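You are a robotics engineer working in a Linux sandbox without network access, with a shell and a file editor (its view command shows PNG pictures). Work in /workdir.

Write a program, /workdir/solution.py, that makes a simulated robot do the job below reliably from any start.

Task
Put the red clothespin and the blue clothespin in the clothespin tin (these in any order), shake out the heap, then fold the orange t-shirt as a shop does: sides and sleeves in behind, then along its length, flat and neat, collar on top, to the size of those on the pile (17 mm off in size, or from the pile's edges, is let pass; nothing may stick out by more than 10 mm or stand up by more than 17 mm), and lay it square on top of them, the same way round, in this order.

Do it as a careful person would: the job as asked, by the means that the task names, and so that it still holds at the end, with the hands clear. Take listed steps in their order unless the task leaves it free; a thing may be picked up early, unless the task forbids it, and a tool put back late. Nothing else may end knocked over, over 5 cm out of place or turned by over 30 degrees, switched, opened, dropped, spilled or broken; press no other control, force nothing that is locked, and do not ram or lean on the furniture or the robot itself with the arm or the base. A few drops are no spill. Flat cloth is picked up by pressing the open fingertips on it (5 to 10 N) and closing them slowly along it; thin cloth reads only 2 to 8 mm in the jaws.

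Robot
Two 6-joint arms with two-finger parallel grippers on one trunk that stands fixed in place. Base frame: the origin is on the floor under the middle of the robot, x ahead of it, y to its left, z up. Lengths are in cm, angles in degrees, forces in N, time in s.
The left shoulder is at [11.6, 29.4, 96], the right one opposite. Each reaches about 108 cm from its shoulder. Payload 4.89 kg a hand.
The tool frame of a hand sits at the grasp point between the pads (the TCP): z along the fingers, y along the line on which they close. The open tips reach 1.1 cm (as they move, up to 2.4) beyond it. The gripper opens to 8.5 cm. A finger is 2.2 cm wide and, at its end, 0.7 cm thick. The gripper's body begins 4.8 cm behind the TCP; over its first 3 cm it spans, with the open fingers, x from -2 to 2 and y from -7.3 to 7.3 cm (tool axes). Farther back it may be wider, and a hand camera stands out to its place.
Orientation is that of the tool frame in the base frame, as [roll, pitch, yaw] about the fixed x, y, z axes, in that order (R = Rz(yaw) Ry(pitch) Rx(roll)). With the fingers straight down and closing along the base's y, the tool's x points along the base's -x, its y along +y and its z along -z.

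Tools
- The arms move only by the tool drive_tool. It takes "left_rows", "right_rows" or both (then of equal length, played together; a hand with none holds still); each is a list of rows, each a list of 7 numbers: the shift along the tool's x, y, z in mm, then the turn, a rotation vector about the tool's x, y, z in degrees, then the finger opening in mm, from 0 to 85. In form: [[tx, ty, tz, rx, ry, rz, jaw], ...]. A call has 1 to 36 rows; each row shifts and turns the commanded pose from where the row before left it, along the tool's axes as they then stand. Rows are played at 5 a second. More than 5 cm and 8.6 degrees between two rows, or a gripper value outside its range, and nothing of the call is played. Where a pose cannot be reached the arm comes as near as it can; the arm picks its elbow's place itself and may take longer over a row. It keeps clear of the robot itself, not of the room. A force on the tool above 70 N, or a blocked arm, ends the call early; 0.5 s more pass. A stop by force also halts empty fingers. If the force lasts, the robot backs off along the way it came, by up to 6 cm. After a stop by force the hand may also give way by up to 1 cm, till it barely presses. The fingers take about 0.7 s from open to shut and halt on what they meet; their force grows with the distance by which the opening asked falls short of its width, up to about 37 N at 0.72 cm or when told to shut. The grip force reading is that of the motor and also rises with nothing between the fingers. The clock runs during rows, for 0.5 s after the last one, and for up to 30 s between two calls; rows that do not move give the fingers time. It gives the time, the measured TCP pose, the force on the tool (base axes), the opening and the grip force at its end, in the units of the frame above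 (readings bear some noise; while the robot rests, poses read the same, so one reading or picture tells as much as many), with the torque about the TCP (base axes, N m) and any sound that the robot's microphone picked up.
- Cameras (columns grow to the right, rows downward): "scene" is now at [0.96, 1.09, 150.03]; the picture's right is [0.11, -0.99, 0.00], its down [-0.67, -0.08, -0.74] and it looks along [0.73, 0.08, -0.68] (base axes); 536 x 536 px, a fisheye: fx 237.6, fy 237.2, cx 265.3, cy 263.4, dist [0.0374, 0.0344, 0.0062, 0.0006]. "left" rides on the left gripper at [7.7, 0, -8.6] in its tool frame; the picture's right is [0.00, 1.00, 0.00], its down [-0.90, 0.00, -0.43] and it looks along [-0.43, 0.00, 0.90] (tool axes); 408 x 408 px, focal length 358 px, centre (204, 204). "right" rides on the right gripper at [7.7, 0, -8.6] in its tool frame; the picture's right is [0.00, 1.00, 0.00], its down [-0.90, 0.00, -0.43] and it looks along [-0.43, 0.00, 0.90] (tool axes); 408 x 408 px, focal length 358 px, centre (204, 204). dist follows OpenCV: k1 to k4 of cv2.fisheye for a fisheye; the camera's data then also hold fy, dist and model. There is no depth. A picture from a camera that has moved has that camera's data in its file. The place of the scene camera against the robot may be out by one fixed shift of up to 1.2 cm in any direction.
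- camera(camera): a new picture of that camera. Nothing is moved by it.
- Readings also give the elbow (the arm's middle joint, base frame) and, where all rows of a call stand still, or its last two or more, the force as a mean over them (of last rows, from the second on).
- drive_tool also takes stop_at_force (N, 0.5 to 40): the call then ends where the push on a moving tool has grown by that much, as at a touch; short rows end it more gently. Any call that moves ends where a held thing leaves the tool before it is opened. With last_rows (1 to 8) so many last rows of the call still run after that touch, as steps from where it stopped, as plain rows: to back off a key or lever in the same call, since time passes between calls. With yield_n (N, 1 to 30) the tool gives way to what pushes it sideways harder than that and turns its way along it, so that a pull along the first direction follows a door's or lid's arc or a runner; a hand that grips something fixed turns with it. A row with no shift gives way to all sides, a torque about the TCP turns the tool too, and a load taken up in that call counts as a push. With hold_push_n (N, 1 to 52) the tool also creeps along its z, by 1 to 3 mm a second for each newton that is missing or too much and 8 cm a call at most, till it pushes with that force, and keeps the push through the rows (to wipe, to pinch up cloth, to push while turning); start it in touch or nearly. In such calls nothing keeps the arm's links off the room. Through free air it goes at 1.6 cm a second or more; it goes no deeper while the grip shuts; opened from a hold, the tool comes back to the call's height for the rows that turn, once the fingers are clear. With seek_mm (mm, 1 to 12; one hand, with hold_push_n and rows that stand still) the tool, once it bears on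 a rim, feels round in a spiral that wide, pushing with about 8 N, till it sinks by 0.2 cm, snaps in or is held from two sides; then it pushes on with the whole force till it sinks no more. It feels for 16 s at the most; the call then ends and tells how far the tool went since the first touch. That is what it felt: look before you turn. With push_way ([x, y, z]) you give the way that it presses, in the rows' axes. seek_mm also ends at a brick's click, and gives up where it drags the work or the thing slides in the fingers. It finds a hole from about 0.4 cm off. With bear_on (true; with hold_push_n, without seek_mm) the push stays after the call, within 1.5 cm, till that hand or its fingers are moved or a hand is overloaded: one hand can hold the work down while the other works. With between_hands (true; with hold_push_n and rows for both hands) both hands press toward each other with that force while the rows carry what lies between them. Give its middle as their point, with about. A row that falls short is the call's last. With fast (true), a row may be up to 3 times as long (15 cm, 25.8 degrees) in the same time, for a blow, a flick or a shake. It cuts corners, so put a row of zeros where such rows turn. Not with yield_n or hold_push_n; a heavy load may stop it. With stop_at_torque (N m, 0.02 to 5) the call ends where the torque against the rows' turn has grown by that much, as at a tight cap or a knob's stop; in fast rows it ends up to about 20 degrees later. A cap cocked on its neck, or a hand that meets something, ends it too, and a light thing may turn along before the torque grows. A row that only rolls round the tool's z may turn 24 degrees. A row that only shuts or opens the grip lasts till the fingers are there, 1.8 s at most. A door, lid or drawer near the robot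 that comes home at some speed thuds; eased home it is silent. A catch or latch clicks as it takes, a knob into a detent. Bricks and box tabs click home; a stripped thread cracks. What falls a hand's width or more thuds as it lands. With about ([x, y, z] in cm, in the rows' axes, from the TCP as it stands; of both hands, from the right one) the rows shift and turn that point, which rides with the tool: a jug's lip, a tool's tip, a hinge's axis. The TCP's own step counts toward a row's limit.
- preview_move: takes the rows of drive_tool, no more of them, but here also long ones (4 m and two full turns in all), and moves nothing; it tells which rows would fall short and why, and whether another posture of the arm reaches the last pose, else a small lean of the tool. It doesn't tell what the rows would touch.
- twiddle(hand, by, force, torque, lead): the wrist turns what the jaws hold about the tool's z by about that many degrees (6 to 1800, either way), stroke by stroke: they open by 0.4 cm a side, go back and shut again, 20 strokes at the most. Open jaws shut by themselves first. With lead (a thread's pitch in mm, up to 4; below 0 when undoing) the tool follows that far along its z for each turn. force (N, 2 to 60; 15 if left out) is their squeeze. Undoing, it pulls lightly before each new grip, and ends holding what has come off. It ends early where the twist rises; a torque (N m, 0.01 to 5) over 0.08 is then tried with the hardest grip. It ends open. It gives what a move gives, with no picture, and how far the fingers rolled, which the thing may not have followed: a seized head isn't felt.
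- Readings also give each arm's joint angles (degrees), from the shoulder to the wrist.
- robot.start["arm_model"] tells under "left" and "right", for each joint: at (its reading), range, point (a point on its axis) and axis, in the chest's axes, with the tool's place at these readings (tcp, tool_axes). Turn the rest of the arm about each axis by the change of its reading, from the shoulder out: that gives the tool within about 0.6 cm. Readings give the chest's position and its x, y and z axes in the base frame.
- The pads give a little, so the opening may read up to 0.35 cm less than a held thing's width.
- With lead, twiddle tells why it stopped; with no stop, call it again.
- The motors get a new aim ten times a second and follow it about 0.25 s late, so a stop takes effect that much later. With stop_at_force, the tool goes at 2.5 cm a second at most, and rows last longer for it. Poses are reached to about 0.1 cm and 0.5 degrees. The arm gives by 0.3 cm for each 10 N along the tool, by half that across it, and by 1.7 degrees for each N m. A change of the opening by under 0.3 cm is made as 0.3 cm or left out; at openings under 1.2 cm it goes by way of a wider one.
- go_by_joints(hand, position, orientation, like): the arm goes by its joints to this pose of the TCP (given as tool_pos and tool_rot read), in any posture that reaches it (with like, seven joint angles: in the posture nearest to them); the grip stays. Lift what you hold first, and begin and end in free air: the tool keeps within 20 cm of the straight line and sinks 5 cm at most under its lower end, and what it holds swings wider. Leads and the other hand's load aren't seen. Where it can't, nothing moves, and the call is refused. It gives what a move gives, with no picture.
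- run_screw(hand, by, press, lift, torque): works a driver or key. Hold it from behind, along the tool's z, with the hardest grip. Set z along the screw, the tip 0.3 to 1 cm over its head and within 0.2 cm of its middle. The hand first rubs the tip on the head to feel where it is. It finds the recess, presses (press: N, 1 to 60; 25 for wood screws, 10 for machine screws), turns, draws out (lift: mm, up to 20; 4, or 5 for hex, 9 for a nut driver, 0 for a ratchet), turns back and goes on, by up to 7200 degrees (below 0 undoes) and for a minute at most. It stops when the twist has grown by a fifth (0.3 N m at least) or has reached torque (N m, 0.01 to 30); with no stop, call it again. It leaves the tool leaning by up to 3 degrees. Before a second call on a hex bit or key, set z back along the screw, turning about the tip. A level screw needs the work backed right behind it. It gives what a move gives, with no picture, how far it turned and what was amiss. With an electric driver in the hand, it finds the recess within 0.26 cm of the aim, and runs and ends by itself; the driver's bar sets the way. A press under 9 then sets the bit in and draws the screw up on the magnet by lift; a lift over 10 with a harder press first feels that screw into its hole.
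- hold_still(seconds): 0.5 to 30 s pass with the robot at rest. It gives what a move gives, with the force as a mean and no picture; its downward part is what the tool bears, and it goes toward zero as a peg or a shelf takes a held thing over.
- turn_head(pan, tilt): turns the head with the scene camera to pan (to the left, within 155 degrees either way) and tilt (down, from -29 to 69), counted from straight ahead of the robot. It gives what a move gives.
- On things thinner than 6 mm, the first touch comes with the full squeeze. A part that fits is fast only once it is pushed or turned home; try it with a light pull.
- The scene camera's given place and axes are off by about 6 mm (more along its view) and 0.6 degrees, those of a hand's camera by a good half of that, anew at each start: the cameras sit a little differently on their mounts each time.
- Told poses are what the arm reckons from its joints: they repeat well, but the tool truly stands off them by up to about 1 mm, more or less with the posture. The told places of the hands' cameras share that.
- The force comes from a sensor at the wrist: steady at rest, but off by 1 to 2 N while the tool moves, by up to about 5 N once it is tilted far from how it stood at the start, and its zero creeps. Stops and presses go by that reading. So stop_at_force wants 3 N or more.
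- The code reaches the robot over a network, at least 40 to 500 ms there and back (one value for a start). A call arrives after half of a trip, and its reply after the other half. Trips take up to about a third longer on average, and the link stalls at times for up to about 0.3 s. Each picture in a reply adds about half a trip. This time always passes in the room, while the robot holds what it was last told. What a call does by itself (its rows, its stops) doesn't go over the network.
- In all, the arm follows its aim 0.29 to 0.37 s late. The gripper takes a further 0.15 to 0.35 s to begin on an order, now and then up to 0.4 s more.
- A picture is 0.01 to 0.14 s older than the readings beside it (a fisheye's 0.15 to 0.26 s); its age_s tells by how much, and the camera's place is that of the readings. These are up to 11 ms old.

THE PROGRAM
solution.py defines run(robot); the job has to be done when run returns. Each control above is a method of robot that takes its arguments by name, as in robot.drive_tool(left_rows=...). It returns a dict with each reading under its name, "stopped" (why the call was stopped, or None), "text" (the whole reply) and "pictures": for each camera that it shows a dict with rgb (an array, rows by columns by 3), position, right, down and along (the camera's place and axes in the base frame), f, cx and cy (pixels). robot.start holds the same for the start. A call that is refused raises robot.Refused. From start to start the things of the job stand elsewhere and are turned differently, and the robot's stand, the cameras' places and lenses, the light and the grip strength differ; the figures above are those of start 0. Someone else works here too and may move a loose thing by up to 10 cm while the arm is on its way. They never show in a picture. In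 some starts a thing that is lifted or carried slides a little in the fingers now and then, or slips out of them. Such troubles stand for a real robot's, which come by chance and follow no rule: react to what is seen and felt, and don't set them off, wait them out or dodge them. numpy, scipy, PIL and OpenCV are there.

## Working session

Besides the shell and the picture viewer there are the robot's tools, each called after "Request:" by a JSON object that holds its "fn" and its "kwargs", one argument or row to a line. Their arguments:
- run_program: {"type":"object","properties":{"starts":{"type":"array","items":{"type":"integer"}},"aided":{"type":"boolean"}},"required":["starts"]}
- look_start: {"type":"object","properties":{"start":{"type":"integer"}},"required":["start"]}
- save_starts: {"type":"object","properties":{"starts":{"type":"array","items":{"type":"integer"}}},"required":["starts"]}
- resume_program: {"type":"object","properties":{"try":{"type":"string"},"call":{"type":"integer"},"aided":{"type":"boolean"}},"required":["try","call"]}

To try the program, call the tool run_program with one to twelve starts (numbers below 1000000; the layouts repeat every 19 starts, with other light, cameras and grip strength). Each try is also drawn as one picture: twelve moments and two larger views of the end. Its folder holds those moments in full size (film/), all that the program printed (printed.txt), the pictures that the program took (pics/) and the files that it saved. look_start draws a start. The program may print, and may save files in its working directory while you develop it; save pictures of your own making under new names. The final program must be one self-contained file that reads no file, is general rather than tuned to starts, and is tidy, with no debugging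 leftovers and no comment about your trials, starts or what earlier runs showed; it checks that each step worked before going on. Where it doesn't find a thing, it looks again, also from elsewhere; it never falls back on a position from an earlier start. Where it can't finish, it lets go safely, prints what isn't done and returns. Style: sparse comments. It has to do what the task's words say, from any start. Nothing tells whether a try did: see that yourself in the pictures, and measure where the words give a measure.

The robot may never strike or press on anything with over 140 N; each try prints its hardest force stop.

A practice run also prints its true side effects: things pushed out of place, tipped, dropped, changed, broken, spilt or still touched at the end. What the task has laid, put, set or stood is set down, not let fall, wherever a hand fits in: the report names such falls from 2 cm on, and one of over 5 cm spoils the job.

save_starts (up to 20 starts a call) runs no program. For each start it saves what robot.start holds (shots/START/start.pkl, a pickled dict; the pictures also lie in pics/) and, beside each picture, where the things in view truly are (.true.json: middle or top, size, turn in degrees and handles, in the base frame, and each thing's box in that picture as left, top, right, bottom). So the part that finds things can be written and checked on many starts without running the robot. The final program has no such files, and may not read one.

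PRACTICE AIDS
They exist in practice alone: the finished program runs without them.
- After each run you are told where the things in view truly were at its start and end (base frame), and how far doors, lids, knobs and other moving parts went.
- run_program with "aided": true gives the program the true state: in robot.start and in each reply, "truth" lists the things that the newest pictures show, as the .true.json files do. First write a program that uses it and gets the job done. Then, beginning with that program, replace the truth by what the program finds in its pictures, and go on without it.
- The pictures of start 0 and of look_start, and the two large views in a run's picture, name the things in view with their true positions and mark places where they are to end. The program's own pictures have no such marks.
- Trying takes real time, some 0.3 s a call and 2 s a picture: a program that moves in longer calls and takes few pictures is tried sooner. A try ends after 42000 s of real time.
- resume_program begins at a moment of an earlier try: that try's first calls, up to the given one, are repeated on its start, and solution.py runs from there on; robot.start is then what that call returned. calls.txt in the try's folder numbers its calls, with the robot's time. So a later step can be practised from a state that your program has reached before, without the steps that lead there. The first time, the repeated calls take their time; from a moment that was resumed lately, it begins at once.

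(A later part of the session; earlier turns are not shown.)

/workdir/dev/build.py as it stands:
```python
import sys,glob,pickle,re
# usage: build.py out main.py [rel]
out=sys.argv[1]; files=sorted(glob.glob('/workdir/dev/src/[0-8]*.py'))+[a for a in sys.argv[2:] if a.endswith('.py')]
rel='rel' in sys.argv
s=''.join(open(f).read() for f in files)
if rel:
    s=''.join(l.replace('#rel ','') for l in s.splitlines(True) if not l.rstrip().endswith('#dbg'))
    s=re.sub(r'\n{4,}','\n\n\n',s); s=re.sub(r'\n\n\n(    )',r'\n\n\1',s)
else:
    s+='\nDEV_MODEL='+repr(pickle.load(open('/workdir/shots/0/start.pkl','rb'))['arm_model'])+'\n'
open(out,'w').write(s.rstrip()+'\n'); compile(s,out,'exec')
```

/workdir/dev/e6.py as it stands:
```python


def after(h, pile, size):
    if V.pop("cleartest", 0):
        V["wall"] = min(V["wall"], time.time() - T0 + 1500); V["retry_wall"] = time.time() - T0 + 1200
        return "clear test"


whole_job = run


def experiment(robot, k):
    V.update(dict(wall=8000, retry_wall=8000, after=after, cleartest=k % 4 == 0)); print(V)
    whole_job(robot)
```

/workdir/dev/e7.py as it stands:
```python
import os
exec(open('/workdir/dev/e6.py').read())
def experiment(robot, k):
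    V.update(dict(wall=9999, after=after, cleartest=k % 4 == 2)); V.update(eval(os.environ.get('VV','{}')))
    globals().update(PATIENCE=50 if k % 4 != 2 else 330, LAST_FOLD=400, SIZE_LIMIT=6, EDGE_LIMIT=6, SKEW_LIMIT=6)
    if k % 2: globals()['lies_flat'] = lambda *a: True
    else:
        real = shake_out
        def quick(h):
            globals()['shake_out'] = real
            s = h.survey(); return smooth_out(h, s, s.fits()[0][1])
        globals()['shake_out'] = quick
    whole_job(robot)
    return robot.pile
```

```bash
cd /workdir/dev; cat src/40_unfold.py
```

```text
FLAT = np.array([74.0, -10.5, 90.0])
DRAG = 12.5
LAST_FOLD = 1550.0
LONGEST_SIDE = 39.0
TOP_EDGE = unit(SHOULDER - CUFF)
OPENING = 26.0


def on_side(point, side):
    return np.asarray(point) * [1, side]


def inset(sight, xy, depth):
    """The place nearest to xy that lies so deep inside the cloth's edge."""
    inner = sight.grid.xy[np.abs(sight.depth - min(depth, sight.depth.max())) < 0.15]
    inner = inner[inner[:, 0] > TABLE[0] + 1.8]
    if not len(inner):
        raise Trouble("the t-shirt is not on the table")
    return inner[np.argmin(np.linalg.norm(inner - xy, axis=1))]


def into_cloth(sight, xy):
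    return unit(sight.points[np.linalg.norm(sight.points - xy, axis=1) < 5].mean(0) - xy)


def tip_grip(sight, tip, depth=1.3):
    """A pinch across a tip of the cloth."""
    inward = into_cloth(sight, tip)
    return inset(sight, tip + 1.5 * depth * inward, depth), heading(inward) + 90


def side_grips(sight, pose, side):
    """Pinches on one side of the shirt: the left hand's at the sleeve's end, the right hand's at the hem."""
    edge = on_side(local(sight.edge, pose), side)
    grips = {}
    for hand, corner, along, outward in (("left", CUFF, TOP_EDGE, (0.1, 1)), ("right", HEM, np.array([1.0, 0]), (-0.8, 0.6))):
        found = edge[np.argmin(np.linalg.norm(edge - corner - 5 * np.array(outward), axis=1))]
        xy = inset(sight, placed(on_side(found + 2 * along, side), pose), 1.4)
        grips[hand] = (xy, pose[2] + heading(on_side(along, side)) + 90)
    return grips


def take(hands, sight, poses):
    deeper = {h: 1.5 * into_cloth(sight, (tip - heel(rot))[:2]) for h, (tip, rot) in poses.items()}
    hands.pinch(poses, OPENING, deeper, lift=True)


def lay_in_line(hands, hand, aside=0):
    """Lets the shirt hang from one hand and lays it along the table's edge, lowest point first."""
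    yaw = yaw_of(hands.pose(hand)[1])
    start, end, height = ((72, aside - 8), (68, 47), 54) if hand == "left" else ((70, 28), (66, -12), 42)
    top = hands.leaning(hand, above(start, height), yaw)
    idle = OTHER[hand]
    if not hands.clear({hand: [top]}, margin=8):
        hands.move({idle: [(hands.tip(idle) + 4 * UP,), hands.rest(idle)]})
    hands.carry({hand: [top]})
    hands.shake({hand: top[0]})
    hands.carry({hand: [hands.leaning(hand, above(end, 2), yaw)]})
    hands.let_go([hand])


def take_crossed(hands, sight, wishes, twist):
    """Pinches the nearer point and carries it round the other one, until the other hand gets at that."""
    near, far = sorted(HANDS, key=lambda h: wishes[h][0][0])
    pivot = wishes[far][0]
    radius = min(np.linalg.norm(wishes[near][0] - pivot), 28)
    first = hands.plan_pinch({near: wishes[near]})
    if first is None:
        raise Trouble("the t-shirt is out of reach")
    resting = hands.rest(far)
    for _, pose, _ in itertools.islice(hands.pinch_poses(far, *wishes[far]), 0, 40, 4):
        for angle in range(20, 91, 10):
            aside = hands.leaning(near, above(pivot + radius * way(180 - SIDE[near] * angle), 6), yaw_of(first[near][1]) + twist / 2)
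            route = {far: [(), hands.lifted(far, *pose), pose], near: [aside]}
            if aside[0][0] > TABLE[0] - 4 and hands.clear(route, {far: resting, **first}, 4):
                take(hands, sight, first)
                hands.carry({near: [aside]})
                take(hands, sight, {far: pose})
                return {far: pose, **first}
    raise Trouble("the t-shirt is out of reach")


def take_two(hands, sight, grips):
    """Pinches with both hands; gives their yaws once the line between them runs across the robot."""
    twist = wrap(90 - heading(grips["left"][0] - grips["right"][0]))
    wishes = {h: (*grips[h], -60 * SIDE[h] - twist) for h in HANDS}
    poses = hands.plan_pinch(wishes) if abs(twist) < 105 else None
    if poses:
        take(hands, sight, poses)
    else:
        print("CROSSED", round(twist))  #dbg
        poses = take_crossed(hands, sight, wishes, twist)
    return {h: yaw_of(poses[h][1]) + twist for h in HANDS}


def hang_from_two(hands, yaws, x, height, tilt=0.0):
    """Lifts the shirt by both hands, pulls it straight and shakes it; gives the distance of the hands."""
    line = hands.tip("left") - hands.tip("right")
    span, middle = np.linalg.norm(line), (hands.tip("left") + hands.tip("right"))[:2] / 2
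    start = {h: yaw_of(hands.pose(h)[1]) for h in HANDS}

    def at(hand, share, apart):
        level, rise = way(share * tilt)
        arm = SIDE[hand] * apart / 2 * np.r_[level * way(heading(line) + share * wrap(90 - heading(line))), rise]
        return above(middle + share * ((x, 7) - middle), 5 + share * (height - 5)) + arm

    routes = {h: [hands.leaning(h, at(h, u, span), start[h] + u * (yaws[h] - start[h])) for u in (0.33, 0.67)] for h in HANDS}
    for h in HANDS:
        routes[h].append((at(h, 1, span), hands.leaning(h, at(h, 1, span) + [2, 0, 2], yaws[h])[1]))
    hands.carry(routes)
    span = hands.pull_taut()
    print("SPAN", span)  #dbg
    hands.shake({h: at(h, 1, span) for h in HANDS})
    return span


def lay_inward(hands, yaws, span):
    stops = ((96, 7, 36), (63, 10, 1.5))
    hands.carry({h: [hands.leaning(h, above((x, y + SIDE[h] * span / 2), z), yaws[h]) for x, y, z in stops] for h in HANDS})
    hands.let_go(HANDS)


def spread(hands, sight, grips):
    """Shakes the shirt out between both hands and lays it toward the robot."""
    yaws = take_two(hands, sight, grips)
    lay_inward(hands, yaws, hang_from_two(hands, yaws, 96, 36))


def lay_sideways(hands, sight, grips, to_turn):
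    """Shakes the shirt out by one side and draws it over the table's edge, collar to the left; tells what came of it.

    If it comes to lie face up, or was not held by its very corners, it is drawn on until its other side can be taken.
    """
    yaws = take_two(hands, sight, grips)
    tilt = 8.0
    span = hang_from_two(hands, yaws, 68, 48, tilt)
    if span > LONGEST_SIDE:
        lay_inward(hands, yaws, span)
        return "spread"

    def at(x, height, slant, apart=span, hanging=False, aside=0.0):
        length, lead = apart * way(slant)
        right = above((x, FLAT[1] + 2 + aside + np.clip(33 - span, -4, 4) / 2), height)
        places = {"left": right + ((0, length, lead) if hanging else (lead, length, 0)), "right": right}
        return {h: hands.leaning(h, places[h], yaws[h] - slant) for h in HANDS}

    x, slant, eased = FLAT[0] + 12.6, 14, max(span - 1.5, min(span, 30))
    steps = [at(50, 42, tilt, hanging=True), at(50, 4, tilt, hanging=True), at(60, 3, tilt), at(x - 4, 3, tilt), at(x, 1, slant, eased)]
    hands.carry({h: [step[h] for step in steps] for h in HANDS}, step=4.8)
    sight = Sight([hands.look("scene")])
    to_turn = to_turn or span < 27.5 or face_up(sight, FLAT)
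    print("LAID", face_up(sight, FLAT), sight.points[:, 0].min().round(1), to_turn)  #dbg
    if to_turn and sight.points[:, 0].min() < TABLE[0] + 2:
        hands.carry({h: [place] for h, place in at(x + DRAG, 1.5, slant + 3, eased, aside=-1.5).items()})
    if to_turn:
        hands.let_go(HANDS)
        return "turn"
    hands.brush_off(way(-20))
    return "side"


def matched(sight, pose, start, end, side):
    """The share of a stretch of the pattern's outline that the cloth's edge follows."""
    distance = sight.misfit(pose)[0]
    points = on_side(SEAM, side)
    between = np.linalg.norm(points - start, axis=1) + np.linalg.norm(points - end, axis=1) < np.linalg.norm(end - start) + 0.3
    return np.mean(distance[between] < 1.3)


def face_up(sight, pose):
    """Whether the print shows on the chest."""
    return np.sum(np.linalg.norm(sight.ink - placed(PRINT, pose), axis=1) < 9) * sight.grid.cell ** 2 > 3


def open_sides(sight, fits):
    """Sides of the shirt that can be told by a flat sleeve or by the hem, as (pose, side), best first.

    The side by which it will come to lie face down counts more.
    """
    sides, share = [], sight.area / PATTERN_AREA
    for score, pose in fits[:6]:
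        beyond = sight.beyond(pose)
        hem = min(matched(sight, pose, on_side(HEM, -1), HEM, 1), max(matched(sight, pose, HEM, HEM + (12, 0), side) for side in (1, -1)))
        for side in (1, -1):
            cuff, top = matched(sight, pose, CUFF_LOW, CUFF, side), matched(sight, pose, CUFF, COLLAR_BASE, side)
            corner, pit, sleeve = sight.grid.read(sight.depth, placed(on_side([HEM, ARMPIT + (-4.5, 1.5), CUFF], side), pose))
            by_sleeve = min(cuff, top) > 0.35 and score + 20 * (cuff + top) > 64 and corner > -10 and pit < -0.6 and beyond < 60
            by_hem = hem > 0.78 and score > max(28, fits[0][0] - 4) and beyond < 110 and sleeve > -10 and share > 0.48
            by_body = score > max(48, fits[0][0] - 1) and share > 0.72
            print("   side", round(score), pose.round(), side, "cuff %.2f top %.2f hem %.2f corner %.1f pit %.1f sleeve %.1f beyond %.0f" % (cuff, top, hem, corner, pit, sleeve, beyond), by_sleeve, by_hem, by_body) if cuff + top > 0.8 or hem > 0.7 or score == fits[0][0] else 0  #dbg
            if by_sleeve or by_hem or by_body:
                turns_down = (side > 0) == face_up(sight, pose) and min(corner, sleeve) > -4
                sides.append((score + 20 * (cuff + top + by_sleeve) + (corner + sleeve) / 2 + turns_down * (70 if by_body else 10), pose, side))
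    return [(pose, side) for _, pose, side in sorted(sides, key=lambda entry: -entry[0])]


def lies_in_place(sight, pose):
    """Whether the shirt lies open and face down with its collar to the left; the near sleeve may hang."""
    off = placed((20, 0), pose) - placed((20, 0), FLAT)
    print("   place?", pose.round(1), off.round(1), round(sight.area / PATTERN_AREA, 2), sight.beyond(pose), face_up(sight, pose))  #dbg
    return (abs(wrap(pose[2] - FLAT[2] - 2)) < 14 and np.abs(off - (1, 0)).max() < 5.5 and not face_up(sight, pose)
            and sight.area > 0.72 * PATTERN_AREA and sight.beyond(pose) < 70)


def lies_flat(sight, pose, leeway):
    outline = placed(SEAM, pose)
    misses = np.abs(sight.grid.read(sight.depth, outline))
    at_neck = misses[(SEAM[:, 0] > SHOULDER[0]) & (np.abs(SEAM[:, 1]) < 11)].max()
    body = misses[(outline[:, 0] > TABLE[0] + 1) & (SEAM[:, 0] < CUFF_LOW[0] - 2)]
    sleeve = sight.grid.read(sight.depth, placed((31, -19.5), pose))[0]
    print("   flat?", pose.round(1), "neck %.1f body %.2f %.2f sleeve %.1f" % (at_neck, body.mean(), body.max(), sleeve), leeway)  #dbg
    return sleeve > 0 and max(at_neck / 1.8, body.mean() / 0.9, body.max() / 3.5) < leeway


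def hem_lack(sight, pose, side):
    """How far a corner of the hem falls short of its place, in the pose's axes."""
    along, across = on_side(local(sight.edge, pose), side).T
    due = min(HEM[1], pose[0] - TABLE[0]) if side > 0 else HEM[1]
    hem = np.median([0, *along[(np.abs(across - 9) < 2.5) & (along < 16)]])
    flank = np.median([due, *across[(np.abs(along - hem - 5) < 2.5) & (across > 6)]])
    return np.array([-max(hem, 0), side * np.clip(due - flank, 0, 3.5)])


def smooth_out(hands, sight, pose):
    """Holds the shoulder down and strokes the hem's corners out to their places, as long as that helps."""
    worth = {1: 10.0, -1: 10.0}
    for _ in range(5):
        lacks = {side: hem_lack(sight, pose, side) for side in worth}
        sizes = {side: np.linalg.norm(lack) for side, lack in lacks.items() if 1.2 < np.linalg.norm(lack) < worth[side]}
        print("   lacks", pose.round(1), {side: lack.round(1).tolist() for side, lack in lacks.items()})  #dbg
        if not sizes:
            break
        side = max(sizes, key=sizes.get)
        lack, worth[side] = lacks[side], 0.75 * sizes[side]
        spots = {"left": np.array([34, 6 * side]), "right": on_side((2.2, 10), side) - lack}
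        grips = {h: (np.maximum(placed(spots[h], pose), (TABLE[0] + 4.5, TABLE[2])), pose[2] + 90, -90 * SIDE[h]) for h in HANDS}
        poses = hands.plan_pinch(grips)
        show(hands, sight, pose, grips.values(), "smooth")  #dbg
        if poses:
            pull = lack + 1.2 * unit(spots["right"] - spots["left"])
            hands.rub(poses, 55, {"left": np.zeros(2), "right": placed(pull, pose * [0, 0, 1])})
            sight = hands.survey()
            pose = sight.refined(pose)
    return sight, pose


def tips_of(sight):
    """The corners of the outline's hull."""
    return cv2.approxPolyDP(cv2.convexHull(sight.edge.astype(np.float32)), 1.5, True)[:, 0].astype(float)


def lay_down(hands):
    """Lays whatever the hands still hold on the middle of the table, and opens them."""
    def routes(holding):
        middle = np.mean([hands.tip(h) for h in holding], 0)
        stops = [above((70, 14), 30), above((84, 14), 3)] if middle[2] > TABLE_Z + 4 or middle[0] < 75 else [above(middle, 2)]
        return {h: [hands.leaning(h, hands.tip(h) - middle + stop, yaw_of(hands.pose(h)[1])) for stop in stops] for h in holding}

    holding = [h for h in HANDS if hands.holds(h)]
    if len(holding) == 2 and not hands.clear(routes(holding), margin=5):
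        holding = ["left"]
    if len(holding) == 1:
        idle = OTHER[holding[0]]
        hands.let_go([idle])
        with contextlib.suppress(Trouble):
            hands.travel({idle: hands.rest(idle)})
    if holding:
        hands.move(routes(holding))
    if min(hands.jaw.values()) < 4:
        hands.let_go(HANDS)


def put_down(hands):
    """After a slip, lays the shirt in line if one hand still has it; gives the hands that held it."""
    holding = [h for h in HANDS if hands.holds(h)]
    if len(holding) == 1:
        hands.let_go([OTHER[holding[0]]])
        with contextlib.suppress(Trouble):
            lay_in_line(hands, holding[0])
    lay_down(hands)
    return holding


def next_move(hands, sight, fits, moves, held):
    """What to do with the shirt next, and by which grips.

    Hung from any point, its lowest point is a corner. Hung from two corners, it shows a whole side.
    """
    def in_reach(grips):
        return all(hands.plan_pinch({h: grip}) for h, grip in grips.items())

    def prominence(tip, others):
        bluntness = np.sum(np.linalg.norm(sight.points - tip, axis=1) < 7) * sight.grid.cell ** 2
        distances = np.linalg.norm(tip - others, axis=-1)
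        return distances.mean() * (distances.min() > 10) - 0.25 * max(bluntness, 48)

    stuck = sum(move in ("side", "turn") for move in moves[-6:]) == 6 or moves[-2:] == ["side", "failed"]
    if not stuck and moves[-1:] != ["line"]:
        spent = moves[-1:] == ["turn"] or moves[-1:] == ["spread"] and np.linalg.norm(held[0] - held[1]) > LONGEST_SIDE
        for side in open_sides(sight, fits):
            grips = side_grips(sight, *side)
            cuff, hem = (grips[h][0] for h in HANDS)
            again = spent and np.linalg.norm((cuff + hem) / 2 - np.mean(held, 0)) < 12
            if np.linalg.norm(cuff - hem) > 15 and not again and in_reach(grips):
                return "side", grips
    tips = sorted(tips_of(sight), key=lambda tip: -prominence(tip, held or sight.middle))
    ends = sorted((tips[0], max(tips, key=lambda tip: prominence(tip, tips[0]))), key=lambda xy: -xy[1])
    grips = {h: tip_grip(sight, end) for h, end in zip(HANDS, ends)}
    worn = moves[-3:] == ["spread"] * 3 or moves[-2:] == ["spread", "failed"]
    if len(moves) > 1 and not worn and np.linalg.norm(ends[0] - ends[1]) > (34 if moves[-1] == "line" else 27) and in_reach(grips):
        return "spread", grips
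    depth = 3.0 if sight.area < 0.23 * PATTERN_AREA else 1.3
    grips = next(filter(in_reach, ({h: tip_grip(sight, tip, depth)} for h in HANDS for tip in tips)), None)
    if grips is None:
        raise Trouble("the t-shirt is out of reach")
    return "line", grips


def shake_out(hands):
    """Works the shirt open until it lies ready for folding; gives its sight and pose."""
    middle, held, moves = (80, 6), [], []
    while hands.now["t"] < LAST_FOLD:
        sight = hands.survey(middle)
        if not sight.whole and moves[-1:] != ["turn"]:
            sight = hands.survey(sight.middle)
        fits = sight.fits() if sight.area > 0.4 * PATTERN_AREA else []
        if moves[-1:] in (["side"], ["turn"]):
            fits = sorted(((score + 8 * (abs(wrap(pose[2] - FLAT[2])) < 25), pose) for score, pose in fits), key=lambda fit: -fit[0])
        if moves[-1:] == ["side"] and fits and lies_in_place(sight, fits[0][1]):
            sight, pose = smooth_out(hands, sight, fits[0][1])
            if lies_flat(sight, pose, min(0.75 + 0.25 * moves.count("side"), 2)):
                return sight, pose
            fits = sight.fits()
        if time.time() - T0 > V.get("wall", 1e9): break  #dbg
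        move, grips = next_move(hands, sight, fits, moves, held)
        show(hands, sight, fits[0][1] if move == "side" else None, grips.values(), move)  #dbg
        moves.append(move)
        try:
            if move == "side":
                moves[-1] = lay_sideways(hands, sight, grips, moves[-3:] == ["side"] * 3)
            elif move == "spread":
                spread(hands, sight, grips)
            else:
                take(hands, sight, hands.plan_pinch(grips))
                lay_in_line(hands, *grips)
            held = [hands.tip(h)[:2] for h in grips]
        except Trouble as trouble:
            print("Taking hold anew:", trouble)
            laid = put_down(hands)
            moves.append("line" if len(laid) == 1 else "failed")
            held = [hands.tip(h)[:2] for h in laid] or [xy for xy, _ in grips.values()]
        middle = (70, 22) if moves[-1] == "line" else (78, 10)
    raise Trouble("the t-shirt did not come to lie open")
```

```bash
cd /workdir/dev; cat src/50_fold.py src/60_stack.py
```

```text
STRIP_X = 84.0
TAPER = np.array([3.1, 0.6])
SKEW_LIMIT = np.array([3.5, 3.0])
SIZE_LIMIT = 1.7
HEM_OPENING = 30.0


def fold_route(hands, poses, shifts, crease, inward, level, bend, arch, run):
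    """Routes that lay what the hands pinch over the crease and then run on out of it, or None.

    The fingers let go at the height `level`; `bend` is the length that the crease takes up.
    """
    wishes = {}
    for hand, (tip, rot) in poses.items():
        start = (tip - heel(rot))[:2] + shifts[hand]
        reach = (crease - start) @ inward - bend / 2
        arc = [way(angle) for angle in (0, 45, 90, 135, 180)]
        shares = [(1 - cos) / 2 for cos, _ in arc]
        heights = [max(1 + share * (level - 1), min(0.8 * reach, arch) * sin) for share, (_, sin) in zip(shares, arc)]
        places = [above(start + heel(rot)[:2] / 2 + 2 * share * reach * inward, z) for share, z in zip(shares, heights)]
        places[0][2] = tip[2] + 1
        places += [places[-1] + np.r_[(run + more) * inward, rise] for more, rise in ((0, -0.4), (0.5, 5))]
        leans = [lean_of(rot) + share * (-35 * inward - lean_of(rot)) for share in [*shares, 1, 1]]
        wishes[hand] = [(place, yaw_of(rot), lean) for place, lean in zip(places, leans)]
    return hands.plan_route(poses, wishes)


def plan_fold(choices, route_from):
    """The first choice of poses from which the hands can go through the fold."""
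    poses = next(filter(route_from, choices), None)
    if poses is None:
        raise Trouble("the fold is out of reach")
    return poses


def fold_over(hands, routes, inward):
    if routes is None:
        raise Trouble("the fold is out of reach")
    print("FOLD", {h: [(p.round(1).tolist(), lean_of(r).round().tolist(), round(yaw_of(r))) for p, r in routes[h]] for h in HANDS})  #dbg
    hands.carry({h: [(hands.tip(h) + 0.7 * UP,), routes[h][0], (), *routes[h][:-2]] for h in HANDS}, step=3)
    hands.look("left"); hands.look("right")  #dbg
    hands.move({h: [(hands.tip(h) + np.r_[run * inward, 0], None, 20) for run in (0.1, 0.2, 0.3, 0.6)] + routes[h][-2:] for h in HANDS}, step=2.2)


def corner_near(sight, pose, corner, outward):
    """Where the cloth has the pattern's corner, in the pose's axes."""
    edge = local(sight.edge, pose)
    return edge[np.argmin(np.linalg.norm(edge - corner - 5 * unit(outward), axis=1))]


def fold_side(hands, sight, pose, side, crease, goal):
    """Draws the shirt by one side to the goal pose, and folds that side in, with its sleeve.

    The crease runs through two points given in the pose's axes.
    """
    start, end = placed(crease, goal)
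    inward, depth = -side * square_to(unit(end - start)), 1.2
    cuff, hem = (corner_near(sight, pose, *on_side(pair, side)) for pair in ((CUFF, (0.1, 1)), (HEM, (-1, 1))))
    spots = {"left": cuff + on_side((-0.5, -depth - 0.7), side), "right": hem + on_side((1.5, -depth), side)}
    grips = {h: (inset(sight, placed(spots[h], pose), depth), heading(inward), -90 * SIDE[h]) for h in HANDS}
    shifts = {h: placed(spots[h], goal) - placed(spots[h], pose) for h in HANDS}
    shifts["right"] -= 0.5 * max(HEM[1] - side * hem[1] - 0.6, 0) * inward
    print("   corners", cuff.round(1), hem.round(1), pose.round(1), goal.round(1))  #dbg
    show(hands, sight, pose, grips.values(), "fold %d" % side)  #dbg

    def route_from(poses):
        return fold_route(hands, poses, shifts, start, inward, 1.9 + 0.25 * side, 0.8, 10, 3.5)

    poses = plan_fold(itertools.islice(hands.pinch_plans(grips), 0, 90, 6), route_from)
    hands.pinch(poses, 23, both(0.5 * inward), still=both(inward))
    fold_over(hands, route_from({h: hands.pose(h) for h in HANDS}), inward)


def fold_sides(hands, sight, pose, width):
    """Folds both sides in; gives the heading of the strip that is left.

    The strip narrows toward the hem, so that its lower half will lie hidden behind the upper one.
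    """
    marks, widths = np.array([0, 40.0]), width - TAPER
    angle = pose[2] + np.clip(92 - pose[2], -8, 8)
    x, y = placed((30, 0), pose)
    goal = np.r_[(max(STRIP_X, x + 2), y + np.clip(FLAT[1] - 0.5 - pose[1], -2, 2)) - 30 * way(angle), angle]
    fold_side(hands, sight, pose, -1, np.c_[marks, -widths / 2], goal)
    sight = hands.survey((80, 10))
    pose = sight.refined(goal)
    edge = np.polyval(side_line(sight.edge, pose, -1, 4, 37), marks)
    print("FAR EDGE off", (edge + widths / 2).round(1).tolist(), pose.round(1))  #dbg
    if np.any(np.abs(edge + widths / 2) > SKEW_LIMIT):
        raise Trouble("the first side lies askew")
    fold_side(hands, sight, pose, 1, np.c_[marks, edge + widths], pose)
    return pose[2] + heading((marks[1], (edge + widths / 2) @ (-1, 1)))


def hem_poses(hands, spots, angle):
    """Poses that pinch both side folds at the hem, so that each hand gets both layers; the best first."""
    def choices(hand, tilts, leans, yaws):
        for tilt, lean, yaw in itertools.product(tilts, leans, yaws):
            rot = turn(UP, angle - 90) @ turn([0, SIDE[hand], 0], tilt) @ fingers_down(90 + yaw, -lean)
            tip = above(spots[hand] + heel(rot)[:2] / 2, underside(rot, HEM_OPENING) - 0.15)
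            balls = hands.arms[hand].balls(tip, rot)
            if balls is not None and hands.arms[hand].reaches(tip + (0.5, 0, 6), rot):
                yield 2 * abs(tilt - 8) + 0.7 * abs(lean) + abs(yaw), (tip, rot), balls

    pairs = itertools.product(choices("left", (8, 0, -6), range(0, 49, 8), (0, 15, 30)), choices("right", range(8, 33, 6), (15, 0, -15), (0,)))
    for left, right in sorted(pairs, key=lambda pair: pair[0][0] + pair[1][0]):
        if gap(left[2], right[2]) > 5.5:
            yield {"left": left[1], "right": right[1]}


def fold_length(hands, angle, length, width):
    """Lays the hem over onto the shoulders; gives the packet's pose (middle of the fold, heading to the collar) and width."""
    sight = hands.survey((80, 10), 38, 0.5)
    strip, long, wide = squared(sight.edge, angle)
    print("STRIP", strip.round(1), long, wide, [np.round(side_line(sight.edge, strip, s, 4, 37), 3) for s in (1, -1)])  #dbg
    if abs(wide - width) > SIZE_LIMIT + 0.2:
        raise Trouble("the sides are not folded to size")
    strip[:2] = placed((long - COLLAR[0], 0), strip)
    inward, edge = way(strip[2]), local(sight.edge, strip)
    spots, shifts = {}, {}
    for hand in HANDS:
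        across = side_line(sight.edge, strip, -SIDE[hand], 2, 10)[1] + SIDE[hand] * (HEM_OPENING / 20 - 0.5)
        hem = np.median([0, *edge[(np.abs(edge[:, 1] - across - 1.5 * SIDE[hand]) < 1) & (edge[:, 0] < 20), 0]])
        spots[hand], shifts[hand] = placed((hem + 1.6, across), strip), -0.5 * max(hem - 0.6, 0) * inward
        print("   hem", hand, round(hem, 1), round(across, 1))  #dbg
    show(hands, sight, strip, [(xy, strip[2] + 90) for xy in spots.values()], "length")  #dbg

    def route_from(poses):
        return fold_route(hands, poses, shifts, placed((COLLAR[0] - length, 0), strip), inward, 3.0, 6.4, 15, 1.5)

    poses = plan_fold(itertools.islice(hem_poses(hands, spots, strip[2]), 0, 60, 3), route_from)
    middle = {h: SIDE[h] * square_to(inward) for h in HANDS}
    V["peek"] = True  #dbg
    hands.pinch(poses, HEM_OPENING, both(0.5 * inward), 0.22, still=middle)
    V["peek"] = False  #dbg
    fold_over(hands, route_from({h: hands.pose(h) for h in HANDS}), inward)
    sight = hands.survey((80, 20), 34, 0.9)
    packet, long, wide = squared(sight.edge, strip[2])
    show(hands, sight, None, (), "packet %.1f x %.1f" % (long, wide))  #dbg
    if max(abs(long - length), abs(wide - width)) > SIZE_LIMIT + 0.8:
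        raise Trouble("the t-shirt is not folded to size")
    sides = [side_line(sight.edge, packet, side, 0.1 * long, 0.8 * long)[1] for side in (1, -1)]
    print("PACKET", packet.round(1), np.round(sides, 1))  #dbg
    return np.r_[placed((0, np.mean(sides)), packet), packet[2]], sides[0] - sides[1]


BOARD = np.array([28.0, 24.0])
EDGE_LIMIT, OUT_LIMIT, UP_LIMIT = 1.7, 1.0, 1.7
ROUNDING = np.array([0.95, 0.75])  # the pile's round edges make it look this much smaller
SAG = np.array([1.95, 0.5])  # a packet grows by this much when it is hung from its fold
TRAIL = 2.2  # a hanging packet turns this many degrees less than the hands
LAYING_Y = -17.0
TAKE_OPENING = 36.0
TAKE_LEAN = 22.0
BITE = 1.8
IN_VIEW = np.array([-9.0, 0.0, 24.0])


def look_down(hands, xy):
    """A picture from the right hand's camera over a place on the pile, as steep as the arm allows."""
    for lean in range(-24, 25, 6):
        rot = fingers_down(0, lean)
        tip = above(xy + (2, 0), PILE_HEIGHT) - rot @ IN_VIEW
        if hands.arms["right"].reaches(tip + [1, 0, 1], rot):
            break
    hands.travel({"right": (tip, rot, 85), "left": hands.rest("left")})
    return hands.look("right")


def see_pile(hands, middle=None):
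    """The pose (middle, heading to the collar) and size of the pile's top shirt, from right above it."""
    for _ in range(4):
        if middle is None:
            pose, length, _ = search(hands, find_pile, "pile", ["right"])
            middle = placed((length / 2, 0), pose)
        found, aimed, middle = find_pile(look_down(hands, middle)), middle, None
        if found is not None:
            pose, length, width = found
            middle = placed((length / 2, 0), pose)
            if np.linalg.norm(middle - aimed) < 3 and 14 < width < length < 30:
                print("PILE", middle.round(2), round(pose[2], 1), round(length, 1), round(width, 1), hands.truth.get("folded blue t-shirt"))  #dbg
                return np.r_[middle, pose[2]], np.array([length, width]) + ROUNDING
    raise Trouble("the pile is not where it seemed")


def push_board(hands, board, goal):
    """Slides the pile's board to a pose, with two fingertips at the edge that faces away from it."""
    shift = local(goal[:2], board)
    ahead = np.sign(shift) * (np.abs(shift) == np.abs(shift).max())
    contact = np.clip(-shift * abs(ahead @ BOARD) / 2 / (ahead @ shift), -7, 7) * (ahead == 0) - ahead * (BOARD / 2 + 1.1)
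    twist = np.clip(wrap(goal[2] - board[2]), -ahead @ shift, ahead @ shift)
    start, end = placed(contact - 1.6 * ahead, board), placed(contact, np.r_[goal[:2], board[2] + twist])
    yaw = wrap(board[2] + heading(ahead))
    yaw = yaw if abs(yaw) < MAX_YAW - 15 else wrap(yaw + 180)
    lean = max((lean_of(hands.leaning("right", above(xy), yaw)[1]) @ way(yaw) for xy in (start, end)), key=abs)
    rots = [fingers_down(yaw + turned, lean) for turned in (0, twist)]
    level = heel(rots[0])[2] - 0.35
    hands.travel({"right": (above(start, 10), rots[0], 60), "left": hands.rest("left")})
    hands.go("right", above(start, level), step=0.5, stop_at_force=6)
    if hands.tip("right")[2] < TABLE_Z + level + 0.45:
        hands.go("right", above(placed(contact, board), level), step=1)
        hands.go("right", above(end, level), rots[1], step=1.5)
    back = hands.tip("right")[:2] - 2 * unit(end - start)
    hands.move({"right": [(above(back, 1),), (above(back, 12),)]})


def carried(hold, middle, facing, pitch, droop=0.0):
    """Poses of both hands, moved as one with the fold that they hold.

    The tips pitch toward where the packet's face looks. With droop the fold's ends sink, which keeps the sides shut.
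    """
    poses = {}
    for hand, (tip, rot) in hold.items():
        lean = Rotation.from_rotvec([-SIDE[hand] * droop * 12, -pitch, 0], degrees=True).as_matrix()
        poses[hand] = (middle + turn(UP, facing) @ turn([0, -1, 0], pitch) @ tip, turn(UP, facing) @ lean @ turn(UP, SIDE[hand] * droop * 10) @ rot)
    return poses


def laying_route(poses, packet, long, pile, pitch):
    """Waypoints from the hold on the packet's fold to over the pile, and on until it lies there."""
    fold = np.mean([local(tip[:2], packet)[0] for tip, _ in poses.values()])
    facing, start = packet[2] - 180, placed((long / 2 - 4, np.clip(packet[0] - 81.5, 0, 3)), packet)
    back = turn(UP, -facing)
    hold = {h: (back @ (tip - above(placed((fold, 0), packet), 0.8)), back @ rot) for h, (tip, rot) in poses.items()}
    end, over = placed((BITE - long / 2, 0), pile), placed((long / 2 + 0.5, 0), pile)
    low, high = PILE_HEIGHT + 1.8, PILE_HEIGHT + long - BITE - 1.5
    steps = [carried(hold, above(placed((fold + 1, 0), packet), 4), facing, 0), carried(hold, above(start, long - 5), facing + 4, TAKE_LEAN, 1)]
    for share in (0.35, 0.7, 1):
        middle = above(start + share * (over - start), high + 4.4)
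        steps.append(carried(hold, middle, facing + share * (pile[2] - facing), TAKE_LEAN + np.sqrt(share) * pitch, 1))
    for ahead, up in ((1, 1), (0.7, 0.8), (0.3, 0.45), (0.05, 0.15), (0, 0)):
        middle = above(end + ahead * (over - end), low + up * (high - low))
        steps.append(carried(hold, middle, pile[2], TAKE_LEAN + pitch + 8 * (1 - up), min(0.2 + 1.5 * up, 1)))
    return {h: [step[h] for step in steps] for h in HANDS}


def plan_take(hands, packet, long, wide, pile):
    """Poses from which the outer fingers slide along the table into the packet's fold, and a pitch to carry it at."""
    half = wide / 2 - 3.6
    for skew, apart, left in itertools.product((0, 6, 12), range(26, 47, 4), range(6, -19, -3)):
        poses = {}
        for hand, splay in zip(HANDS, (left, apart - left)):
            rot = turn(UP, packet[2] - 180) @ turn([0, 1, 0], TAKE_LEAN - SIDE[hand] * skew) @ fingers_down(-90 * SIDE[hand], splay)
            level = heel(rot)[2] / 2 + abs(rot[2, 1]) * (TAKE_OPENING / 20 + 0.7) - 0.1
            poses[hand] = (above(placed((TAKE_OPENING / 20 - 0.8, -SIDE[hand] * half), packet), level) + heel(rot) / 2, rot)
        if hands.clear({h: [(tip + (0.3, 0, -0.5),), hands.lifted(h, tip, rot)] for h, (tip, rot) in poses.items()}, poses, 2.8):
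            for pitch in (52, 44, 58):
                if hands.clear(laying_route(poses, packet, long, pile, pitch), poses, 2.3):
                    print("TAKE", skew, apart, left, pitch, half)  #dbg
                    return poses, pitch
            if V.get("why"): print("route", skew, apart, left)  #dbg
    raise Trouble("the folded t-shirt is out of reach")


def lay_on_pile(hands, packet, long, wide, pile):
    """Lets the packet hang from its fold, and draws it onto the pile collar first, so that it turns face up."""
    poses, pitch = plan_take(hands, packet, long, wide, pile)
    inward = way(packet[2])
    V["peek"] = True  #dbg
    hands.pinch(poses, TAKE_OPENING, both(0.3 * inward), still=both(inward), thickness=11)
    V["peek"] = False  #dbg
    routes = laying_route({h: hands.pose(h) for h in HANDS}, packet, long, pile, pitch)
    print("LAY", {h: [(p.round(1).tolist(), lean_of(r).round().tolist(), round(yaw_of(r))) for p, r in routes[h]] for h in HANDS})  #dbg
    hands.carry({h: routes[h][:5] for h in HANDS}, step=4)
    hands.look("scene"); hands.look("left"); hands.look("right")  #dbg
    hands.carry({h: routes[h][5:] for h in HANDS}, step=2.5)
    hands.look("scene"); hands.look("left"); hands.look("right")  #dbg
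    away = [(0, 0.1), (0, 0.3), (0, 0.5), (4.5, 0.8), (7, 5)]
    hands.move({h: [(hands.tip(h) + np.r_[-run * way(pile[2]), rise], None, 10 * hands.width(h) + 14) for run, rise in away] for h in HANDS}, step=2)


def pat_flat(hands, pile):
    """Presses the t-shirt down gently with open fingers, down its middle and along its sides."""
    pats = [(along, 0, 90) for along in (6.5, 1, -5)] + [(-3, 7, 0), (2, 7, 0), (2, -7, 0), (-3, -7, 0)]
    plans = [hands.plan_pinch({"right": (placed(spot, pile), pile[2] + across, 45)}) for *spot, across in pats]
    poses = [plan["right"] for plan in plans if plan]
    route = [(tip + (PILE_HEIGHT + z) * UP, rot, 80) for tip, rot in poses for z in (7, 6, 2.5, 1.5, 1.2, 1.2, 6)]
    hands.travel({"right": route[0], "left": hands.rest("left")})
    hands.move({"right": route})


def corners(pose, length, width):
    return placed([(u * length / 2, v * width / 2) for u in (-1, 1) for v in (1, -1)], pose)


class Stack:
    """The t-shirt on the pile, seen from two places."""

    def __init__(self, hands, near):
        self.pictures = [look_down(hands, near[:2] + (0, aside)) for aside in (4, -4)]
        self.sight = Sight(self.pictures, PILE_HEIGHT + 1.8)
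        self.fold, _, width = squared(self.sight.edge, near[2])
        collar_end = Sight(self.pictures, PILE_HEIGHT + 0.8).edge  # it lies lower than the rest
        self.size = np.array([local(collar_end, self.fold)[:, 0].max(), width])
        self.pose = np.r_[placed((self.size[0] / 2, 0), self.fold), self.fold[2]]
        self.truth = hands.truth.get("orange t-shirt")  #dbg
        show(hands, self.sight, None, (), "stack %.1f x %.1f" % tuple(self.size))  #dbg

    def sticks_out(self):
        """How far cloth shows beyond the sides, or beyond the collar, whose place is told by the print."""
        along, across = local(self.sight.edge, self.fold).T
        lines = {side: side_line(self.sight.edge, self.fold, side, 2, self.size[0] - 4) for side in (1, -1)}
        collar = np.median(local(self.sight.ink, self.fold)[:, 0]) + COLLAR[0] - PRINT[0]
        return max(along.max() - collar, *(np.max(side * (across - np.polyval(line, along))) for side, line in lines.items()))

    def fault(self, pile, size, leeway):
        """What is wrong with it, or None; `leeway` is the share of the task's limits that it may use up."""
        misses = local(corners(self.pose, *self.size), pile) - corners(np.zeros(3), *size)
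        stands_up = hump(self.pictures, self.sight, PILE_HEIGHT + np.arange(1, 6, 0.15))
        print("STACK", np.round(self.size, 1), size.round(1), local(self.pose[:2], pile).round(1), round(self.pose[2] - pile[2], 1), misses.round(1).tolist(), "out %.1f hump %.1f" % (self.sticks_out(), stands_up), self.truth)  #dbg
        if not face_up(self.sight, np.r_[placed((self.size[0] - COLLAR[0], 0), self.fold), self.fold[2]]):
            return "the t-shirt does not lie collar up"
        if np.abs(self.size - size).max() > leeway * SIZE_LIMIT:
            return "the t-shirt is not folded to size"
        if np.abs(misses).max() > leeway * EDGE_LIMIT:
            return "the t-shirt does not lie square on the pile"
        if self.sticks_out() > leeway * OUT_LIMIT or stands_up > leeway * UP_LIMIT:
            return "the t-shirt does not lie flat and neat"
        return None


def slide_pile(hands, pile, goal, leeway, laid=None):
    """Pushes the pile on its board until it is seen at the goal; gives its pose there.

    Once the t-shirt is laid on it, that shows how the pile moves.
    """
    first = pile
    for _ in range(5):
        if np.abs(pile - goal)[:2].max() < leeway:
            return pile
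        push_board(hands, pile, goal)
        if laid is None:
            pile = see_pile(hands, goal[:2])[0]
        else:
            shirt = Stack(hands, goal).pose
            pile = np.r_[placed(local(first[:2], laid.pose), shirt), shirt[2] + first[2] - laid.pose[2]]
    raise Trouble("the pile's board does not slide into place")


def draw_near(hands, pile):
    """Slides the pile to where both hands reach over it; gives its pose there."""
    angle = min(pile[2], 14)
    goal = np.array([np.clip(pile[0] - (LAYING_Y - pile[1]) * np.tan(np.radians(pile[2] + angle) / 2), 76, 82.5), LAYING_Y, angle])
    return slide_pile(hands, pile, goal, 2.5)


def cloth_on_board(hands, pile):
    """The sight of the t-shirt if any of it lies on the pile's board, or None."""
    with contextlib.suppress(Trouble):
        sight = hands.survey(pile[:2], level=PILE_HEIGHT)
        if np.all(np.abs(local(sight.points, pile)) < BOARD / 2, axis=1).any():
            return sight
    return None


def clear_pile(hands, pile):
    """Takes the t-shirt off the pile's board, if it lies there, and lays it on the table; tells whether the pile is bare."""
    with contextlib.suppress(Trouble, hands.robot.Refused):
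        lay_down(hands)
        for along in (0, -4, 4, -2, 0):
            sight = cloth_on_board(hands, pile)
            if sight is None:
                return True
            xy = inset(sight, placed((along, 6), pile), 3)
            top = hands.leaning("left", above(xy, 14), heading(xy - hands.arms["left"].foot))
            hands.travel({"left": (*top, 40), "right": hands.rest("right")})
            hands.go("left", above(xy), step=0.5, stop_at_force=4)
            hands.close_on_cloth(["left"], 40, lift=True)
            if hands.holds("left"):
                lay_in_line(hands, "left", 16)
    return False


def stack(hands, packet, wide, home, size):
    """Lays the folded t-shirt on the pile and slides the pile back to where it stood.

    A shirt that does not lie right is taken off again while there is time to fold it anew.
    """
    pile = home = see_pile(hands, home[:2])[0]
    laid = None
    try:
        pile = draw_near(hands, home)
        lay_on_pile(hands, packet, size[0], wide, pile - (0, 0, TRAIL))
        V.get("before", lambda *_: 0)(hands, pile, size)  #dbg
        pat_flat(hands, pile)
        laid = Stack(hands, pile)
        fault = laid.fault(pile, size, 0.85 if time_left(hands, 400) else 1)
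        fault = V.get("after", lambda *_: 0)(hands, pile, size) or fault  #dbg
    except (Trouble, hands.robot.Refused) as trouble:
        fault = str(trouble)
    if fault and (laid is None or time_left(hands)):
        laid = None if clear_pile(hands, pile) else Stack(hands, pile)
        pile = pile if laid else see_pile(hands, pile[:2])[0]
    slide_pile(hands, pile, home, 1.2, laid)
    if fault:
        raise Trouble(fault)
```

```bash
cd /workdir/dev; cat sim.py; grep -n "def \|TABLE\|table" mock.py | head -80
```

```text
# sim.py exp.py state seeds...   runs experiment(robot,k) in the stand-in on two cores
import sys,os,time,glob,shutil,traceback
os.environ['OMP_NUM_THREADS']=os.environ['OPENBLAS_NUM_THREADS']='1'
sys.path.insert(0,'/workdir/dev'); os.system('python3 /workdir/dev/build.py /workdir/dev/sol.py')
from world import *
from multiprocessing import Pool
src=open('/workdir/dev/sol.py').read()+open(sys.argv[1]).read(); open('/tmp/simsrc.py','w').write(src); OUTD=os.environ.get('OUT','/tmp/m')
def one(k):
    G={}; exec(compile(src,'/tmp/simsrc.py','exec'),G); d=OUTD+'/start%d'%k; shutil.rmtree(d,ignore_errors=True); os.makedirs(d); os.chdir(d); sys.stdout=open('log.txt','w',buffering=1); t=time.time()
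    w=World(k,**eval('dict(%s)'%sys.argv[2])); w.film=bool(os.environ.get('FILM'))
    try: r=G['experiment'](w,k)
    except Exception as e: traceback.print_exc(file=sys.stdout); r='EXC '+repr(e)+' @'+'>'.join(f.name for f in traceback.extract_tb(e.__traceback__)[2:])
    np.save('end.npy',w.c.pos); cv2.imwrite('end.png',w.view(eye=w.c.pos.mean(0)+[-22,-10,42],at=w.c.pos.mean(0),size=400,f=1.0)[...,::-1])
    if w.film and w.frames:
        F=w.frames[::max(1,-(-len(w.frames)//48))]; ims=[cv2.putText(w.view(P,a,size=240,**eval(os.environ.get("VIEW","{}"))),'%.1f'%t,(3,12),0,.4,(255,255,0)) for t,P,a in F]; ims+=[ims[0]*0]*(-len(ims)%8)
        cv2.imwrite('film.png',np.vstack([np.hstack(ims[i:i+8]) for i in range(0,len(ims),8)])[...,::-1])
    print(k,'t%.0f busy%.0f real%.0f grips%d'%(w.t,w.busy,time.time()-t,w.grips),r,str(w.notes)[:300],file=sys.stderr)
with Pool(2) as p: p.map(one,[int(a) for a in sys.argv[3:]],1)
7:    def __init__(s,k):
10:    def drive_tool(s,left_rows=None,right_rows=None,fast=False,**kw):
26:    def turn_head(s,**k): return s.now
27:    def camera(s,camera):
```

```bash
cd /workdir/dev; python3 build.py sol.py; time python3 sim.py e7.py "state='ready',pins_done=True,bend=.9,kc=.12,ky=.15,th=.38" 2 4 2>&1 | tail -20; for k in 2 4; do echo == $k; grep -v "drive\|jaws\|shot" /tmp/m/start$k/log.txt | cut -c1-200 | tail -40; done
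```

```text
4 t175 busy36 real51 grips8 (array([ 84.44176842, -39.49788979]), -89.0) []
2 t441 busy192 real139 grips24 (array([ 75.92762772, -34.61190383]), -87.0) []
== 2
GRAB left [[-18, 29], [-17, 34], [-18, 23]]
GRAB right [[13, 1]]
  stopped: stopped in row 4 (right hand): the force on the tool changed by as much as was asked
SPAN 38.75873843466749
SIGHT 67 535 True 
SIGHT 67 535 True line
GRAB left [[22, 26]]
SIGHT 69 476 True 
SIGHT 69 476 True spread
GRAB left [[20, 33], [18, 27]]
GRAB right [[-12, 0], [-16, 3]]
  stopped: stopped in row 6 (right hand): the force on the tool changed by as much as was asked
SPAN 38.87977820165212
SIGHT 71 640 True 
   side 34 [ 60.  13. 358.] 1 cuff 0.00 top 0.00 hem 0.81 corner 0.6 pit -5.4 sleeve -17.8 beyond 21 False False False
   side 34 [ 60.  13. 358.] -1 cuff 0.00 top 0.00 hem 0.81 corner -0.4 pit -3.8 sleeve -16.3 beyond 21 False False False
SIGHT 71 640 True spread
GRAB left [[25, 31], [18, 27], [19, 33]]
GRAB right [[-19, 36], [-24, 32]]
  stopped: stopped in row 8 (right hand): the force on the tool changed by as much as was asked
SPAN 36.84067305136599
SIGHT 73 773 True 
   side 48 [62. 12. -3.] 1 cuff 0.00 top 0.00 hem 1.00 corner 0.9 pit -1.5 sleeve -11.1 beyond 16 False False False
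   side 48 [62. 12. -3.] -1 cuff 0.00 top 0.00 hem 1.00 corner 0.5 pit -5.1 sleeve -16.1 beyond 16 False False False
   side 47 [ 87.  11. 175.] 1 cuff 0.36 top 0.00 hem 0.82 corner -5.5 pit 0.6 sleeve -6.0 beyond 3 False True False
   side 47 [ 87.  11. 175.] -1 cuff 0.00 top 0.00 hem 0.82 corner -0.1 pit -2.7 sleeve -10.3 beyond 3 False False False
   side 43 [ 79.  27. 269.] 1 cuff 0.00 top 0.00 hem 0.75 corner -6.3 pit -9.5 sleeve -17.9 beyond 1 False False False
   side 43 [ 79.  27. 269.] -1 cuff 0.00 top 0.11 hem 0.75 corner 0.8 pit -1.3 sleeve -8.2 beyond 1 False False False
   side 38 [ 73.  28. 265.] 1 cuff 0.00 top 0.00 hem 0.82 corner -0.3 pit -2.5 sleeve -10.5 beyond 0 False False False
   side 38 [ 73.  28. 265.] -1 cuff 0.00 top 0.00 hem 0.82 corner -5.3 pit -8.7 sleeve -9.2 beyond 0 False False False
   side 30 [ 83. -13. 122.] -1 cuff 1.00 top 1.00 hem 0.00 corner -11.5 pit 0.5 sleeve -0.5 beyond 11 False False False
   side 30 [ 50.  29. 316.] 1 cuff 1.00 top 1.00 hem 0.00 corner -12.1 pit -0.6 sleeve -1.0 beyond 10 False False False
SIGHT 73 773 True side
CROSSED -111
GRAB left [[-26, 30]]
GRAB right [[-16, 8], [-14, 2]]
  stopped: stopped in row 4 (right hand): the force on the tool changed by as much as was asked
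SPAN 24.546759419710916
LAID False 52.2 True
Not done: folding the t-shirt onto the pile (the t-shirt did not come to lie open)
== 4
calib [57, 0, 28, 0, 19, 0] [-0.    0.12 -0.17  0.01 -0.    0.02] 0.002739534687155043
gains {'left': array([0.83175674, 1.        , 0.95397857]), 'right': array([1.09074291, 1.        , 1.08749711]), 'scene': array([1.0080217 , 1.        , 1.02235507])}
TIN [84.52 43.27] {'blue': array([85.71454684, 43.10670221]), 'red': array([83.22406968, 43.06539984])}
PILE [ 84.8 -39.5] 0.6 21.8 18.4 None
SIGHT 15 1298 True 
   lacks [ 74.6 -10.8  94.6] {1: [-0.4, 0.4], -1: [-0.3, -0.3]}
   corners [ 30.1 -25.2] [  0.4 -15.5] [ 74.6 -10.8  94.6] [ 85.  -11.1  92. ]
SIGHT 15 1298 True fold -1
GRAB left [[-24, 28]]
GRAB right [[-15, 1]]
FOLD {'left': [([106.1, 18.9, 75.4], [30.0, -16.0], -90), ([102.4, 18.9, 81.1], [15.0, -24.0], -90), ([93.3, 18.8, 84.0], [18.0, -8.0], -90), ([84.3, 18.8, 81.1], [30.0, -2.0], -90), ([80.5, 18.8, 75.
SIGHT 19 1049 True 
FAR EDGE off [0.4, 1.4] [ 84.2 -11.4  91. ]
   corners [30.2 25. ] [ 0.7 15.6] [ 84.2 -11.4  91. ] [ 84.2 -11.4  91. ]
SIGHT 19 1049 True fold 1
GRAB left [[22, 29]]
GRAB right [[16, 1]]
FOLD {'left': [([61.6, 17.9, 75.0], [0.0, 0.0], -86), ([65.0, 18.2, 80.6], [-5.0, -0.0], -86), ([73.2, 18.8, 83.4], [-17.0, -1.0], -86), ([81.5, 19.3, 80.6], [-20.0, -2.0], -86), ([84.9, 19.6, 76.2], 
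SIGHT 23 698 True 
STRIP [ 84.4 -11.3  92.8] 42.62211485180833 17.801413343794493 [array([8.000e-03, 8.509e+00]), array([-0.013, -8.082])]
   hem left 0.8 -7.2
   hem right 1.4 7.0
SIGHT 23 698 True length
GRAB left [[-12, 1]]
GRAB right [[16, 0], [9, 1]]
FOLD {'left': [([90.0, -9.5, 76.0], [2.0, -48.0], 93), ([89.7, -4.6, 83.5], [-8.0, -46.0], 93), ([89.1, 7.3, 87.4], [-8.0, -51.0], 93), ([88.6, 19.1, 83.5], [-8.0, -47.0], 93), ([88.3, 24.0, 77.0], [-
SIGHT 31 364 True 
SIGHT 31 364 True packet 22.1 x 18.3
PACKET [83.6  9.2 94.1] [ 9.1 -9. ]
PILE [ 84.76 -39.5 ] 0.5 21.9 18.4 None
PILE [ 82.53 -17.02] 0.0 21.9 18.6 None
TAKE 0 34 -9 52 5.417195757208525
GRAB left [[-6, 18], [-15, 18], [-5, 23]]
GRAB right [[5, 18], [13, 19], [6, 23]]
LAY {'left': [([89.2, 12.7, 78.3], [8.0, 22.0], -178), ([86.8, 17.4, 92.0], [-7.0, 0.0], -165), ([90.5, 8.0, 102.5], [11.0, -28.0], -138), ([92.8, -1.9, 102.4], [35.0, -25.0], -108), ([94.3, -11.5, 10
SIGHT 45 349 True stack 21.1 x 18.7
HUMP 4310 [0.7 1.8 2.9 5.4 5.4]
STACK [21.1 18.7] [22.7 19.1] [-1.8  0.9] -0.8 [[-0.9, 0.9], [-1.1, 1.3], [-2.5, 0.6], [-2.8, 1.0]] out 0.3 hump 4.2 None
SIGHT 47 348 True stack 21.1 x 18.6
Not done: folding the t-shirt onto the pile (the t-shirt does not lie flat and neat)
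real	2m20.903s
user	2m43.576s
sys	0m1.431s
```

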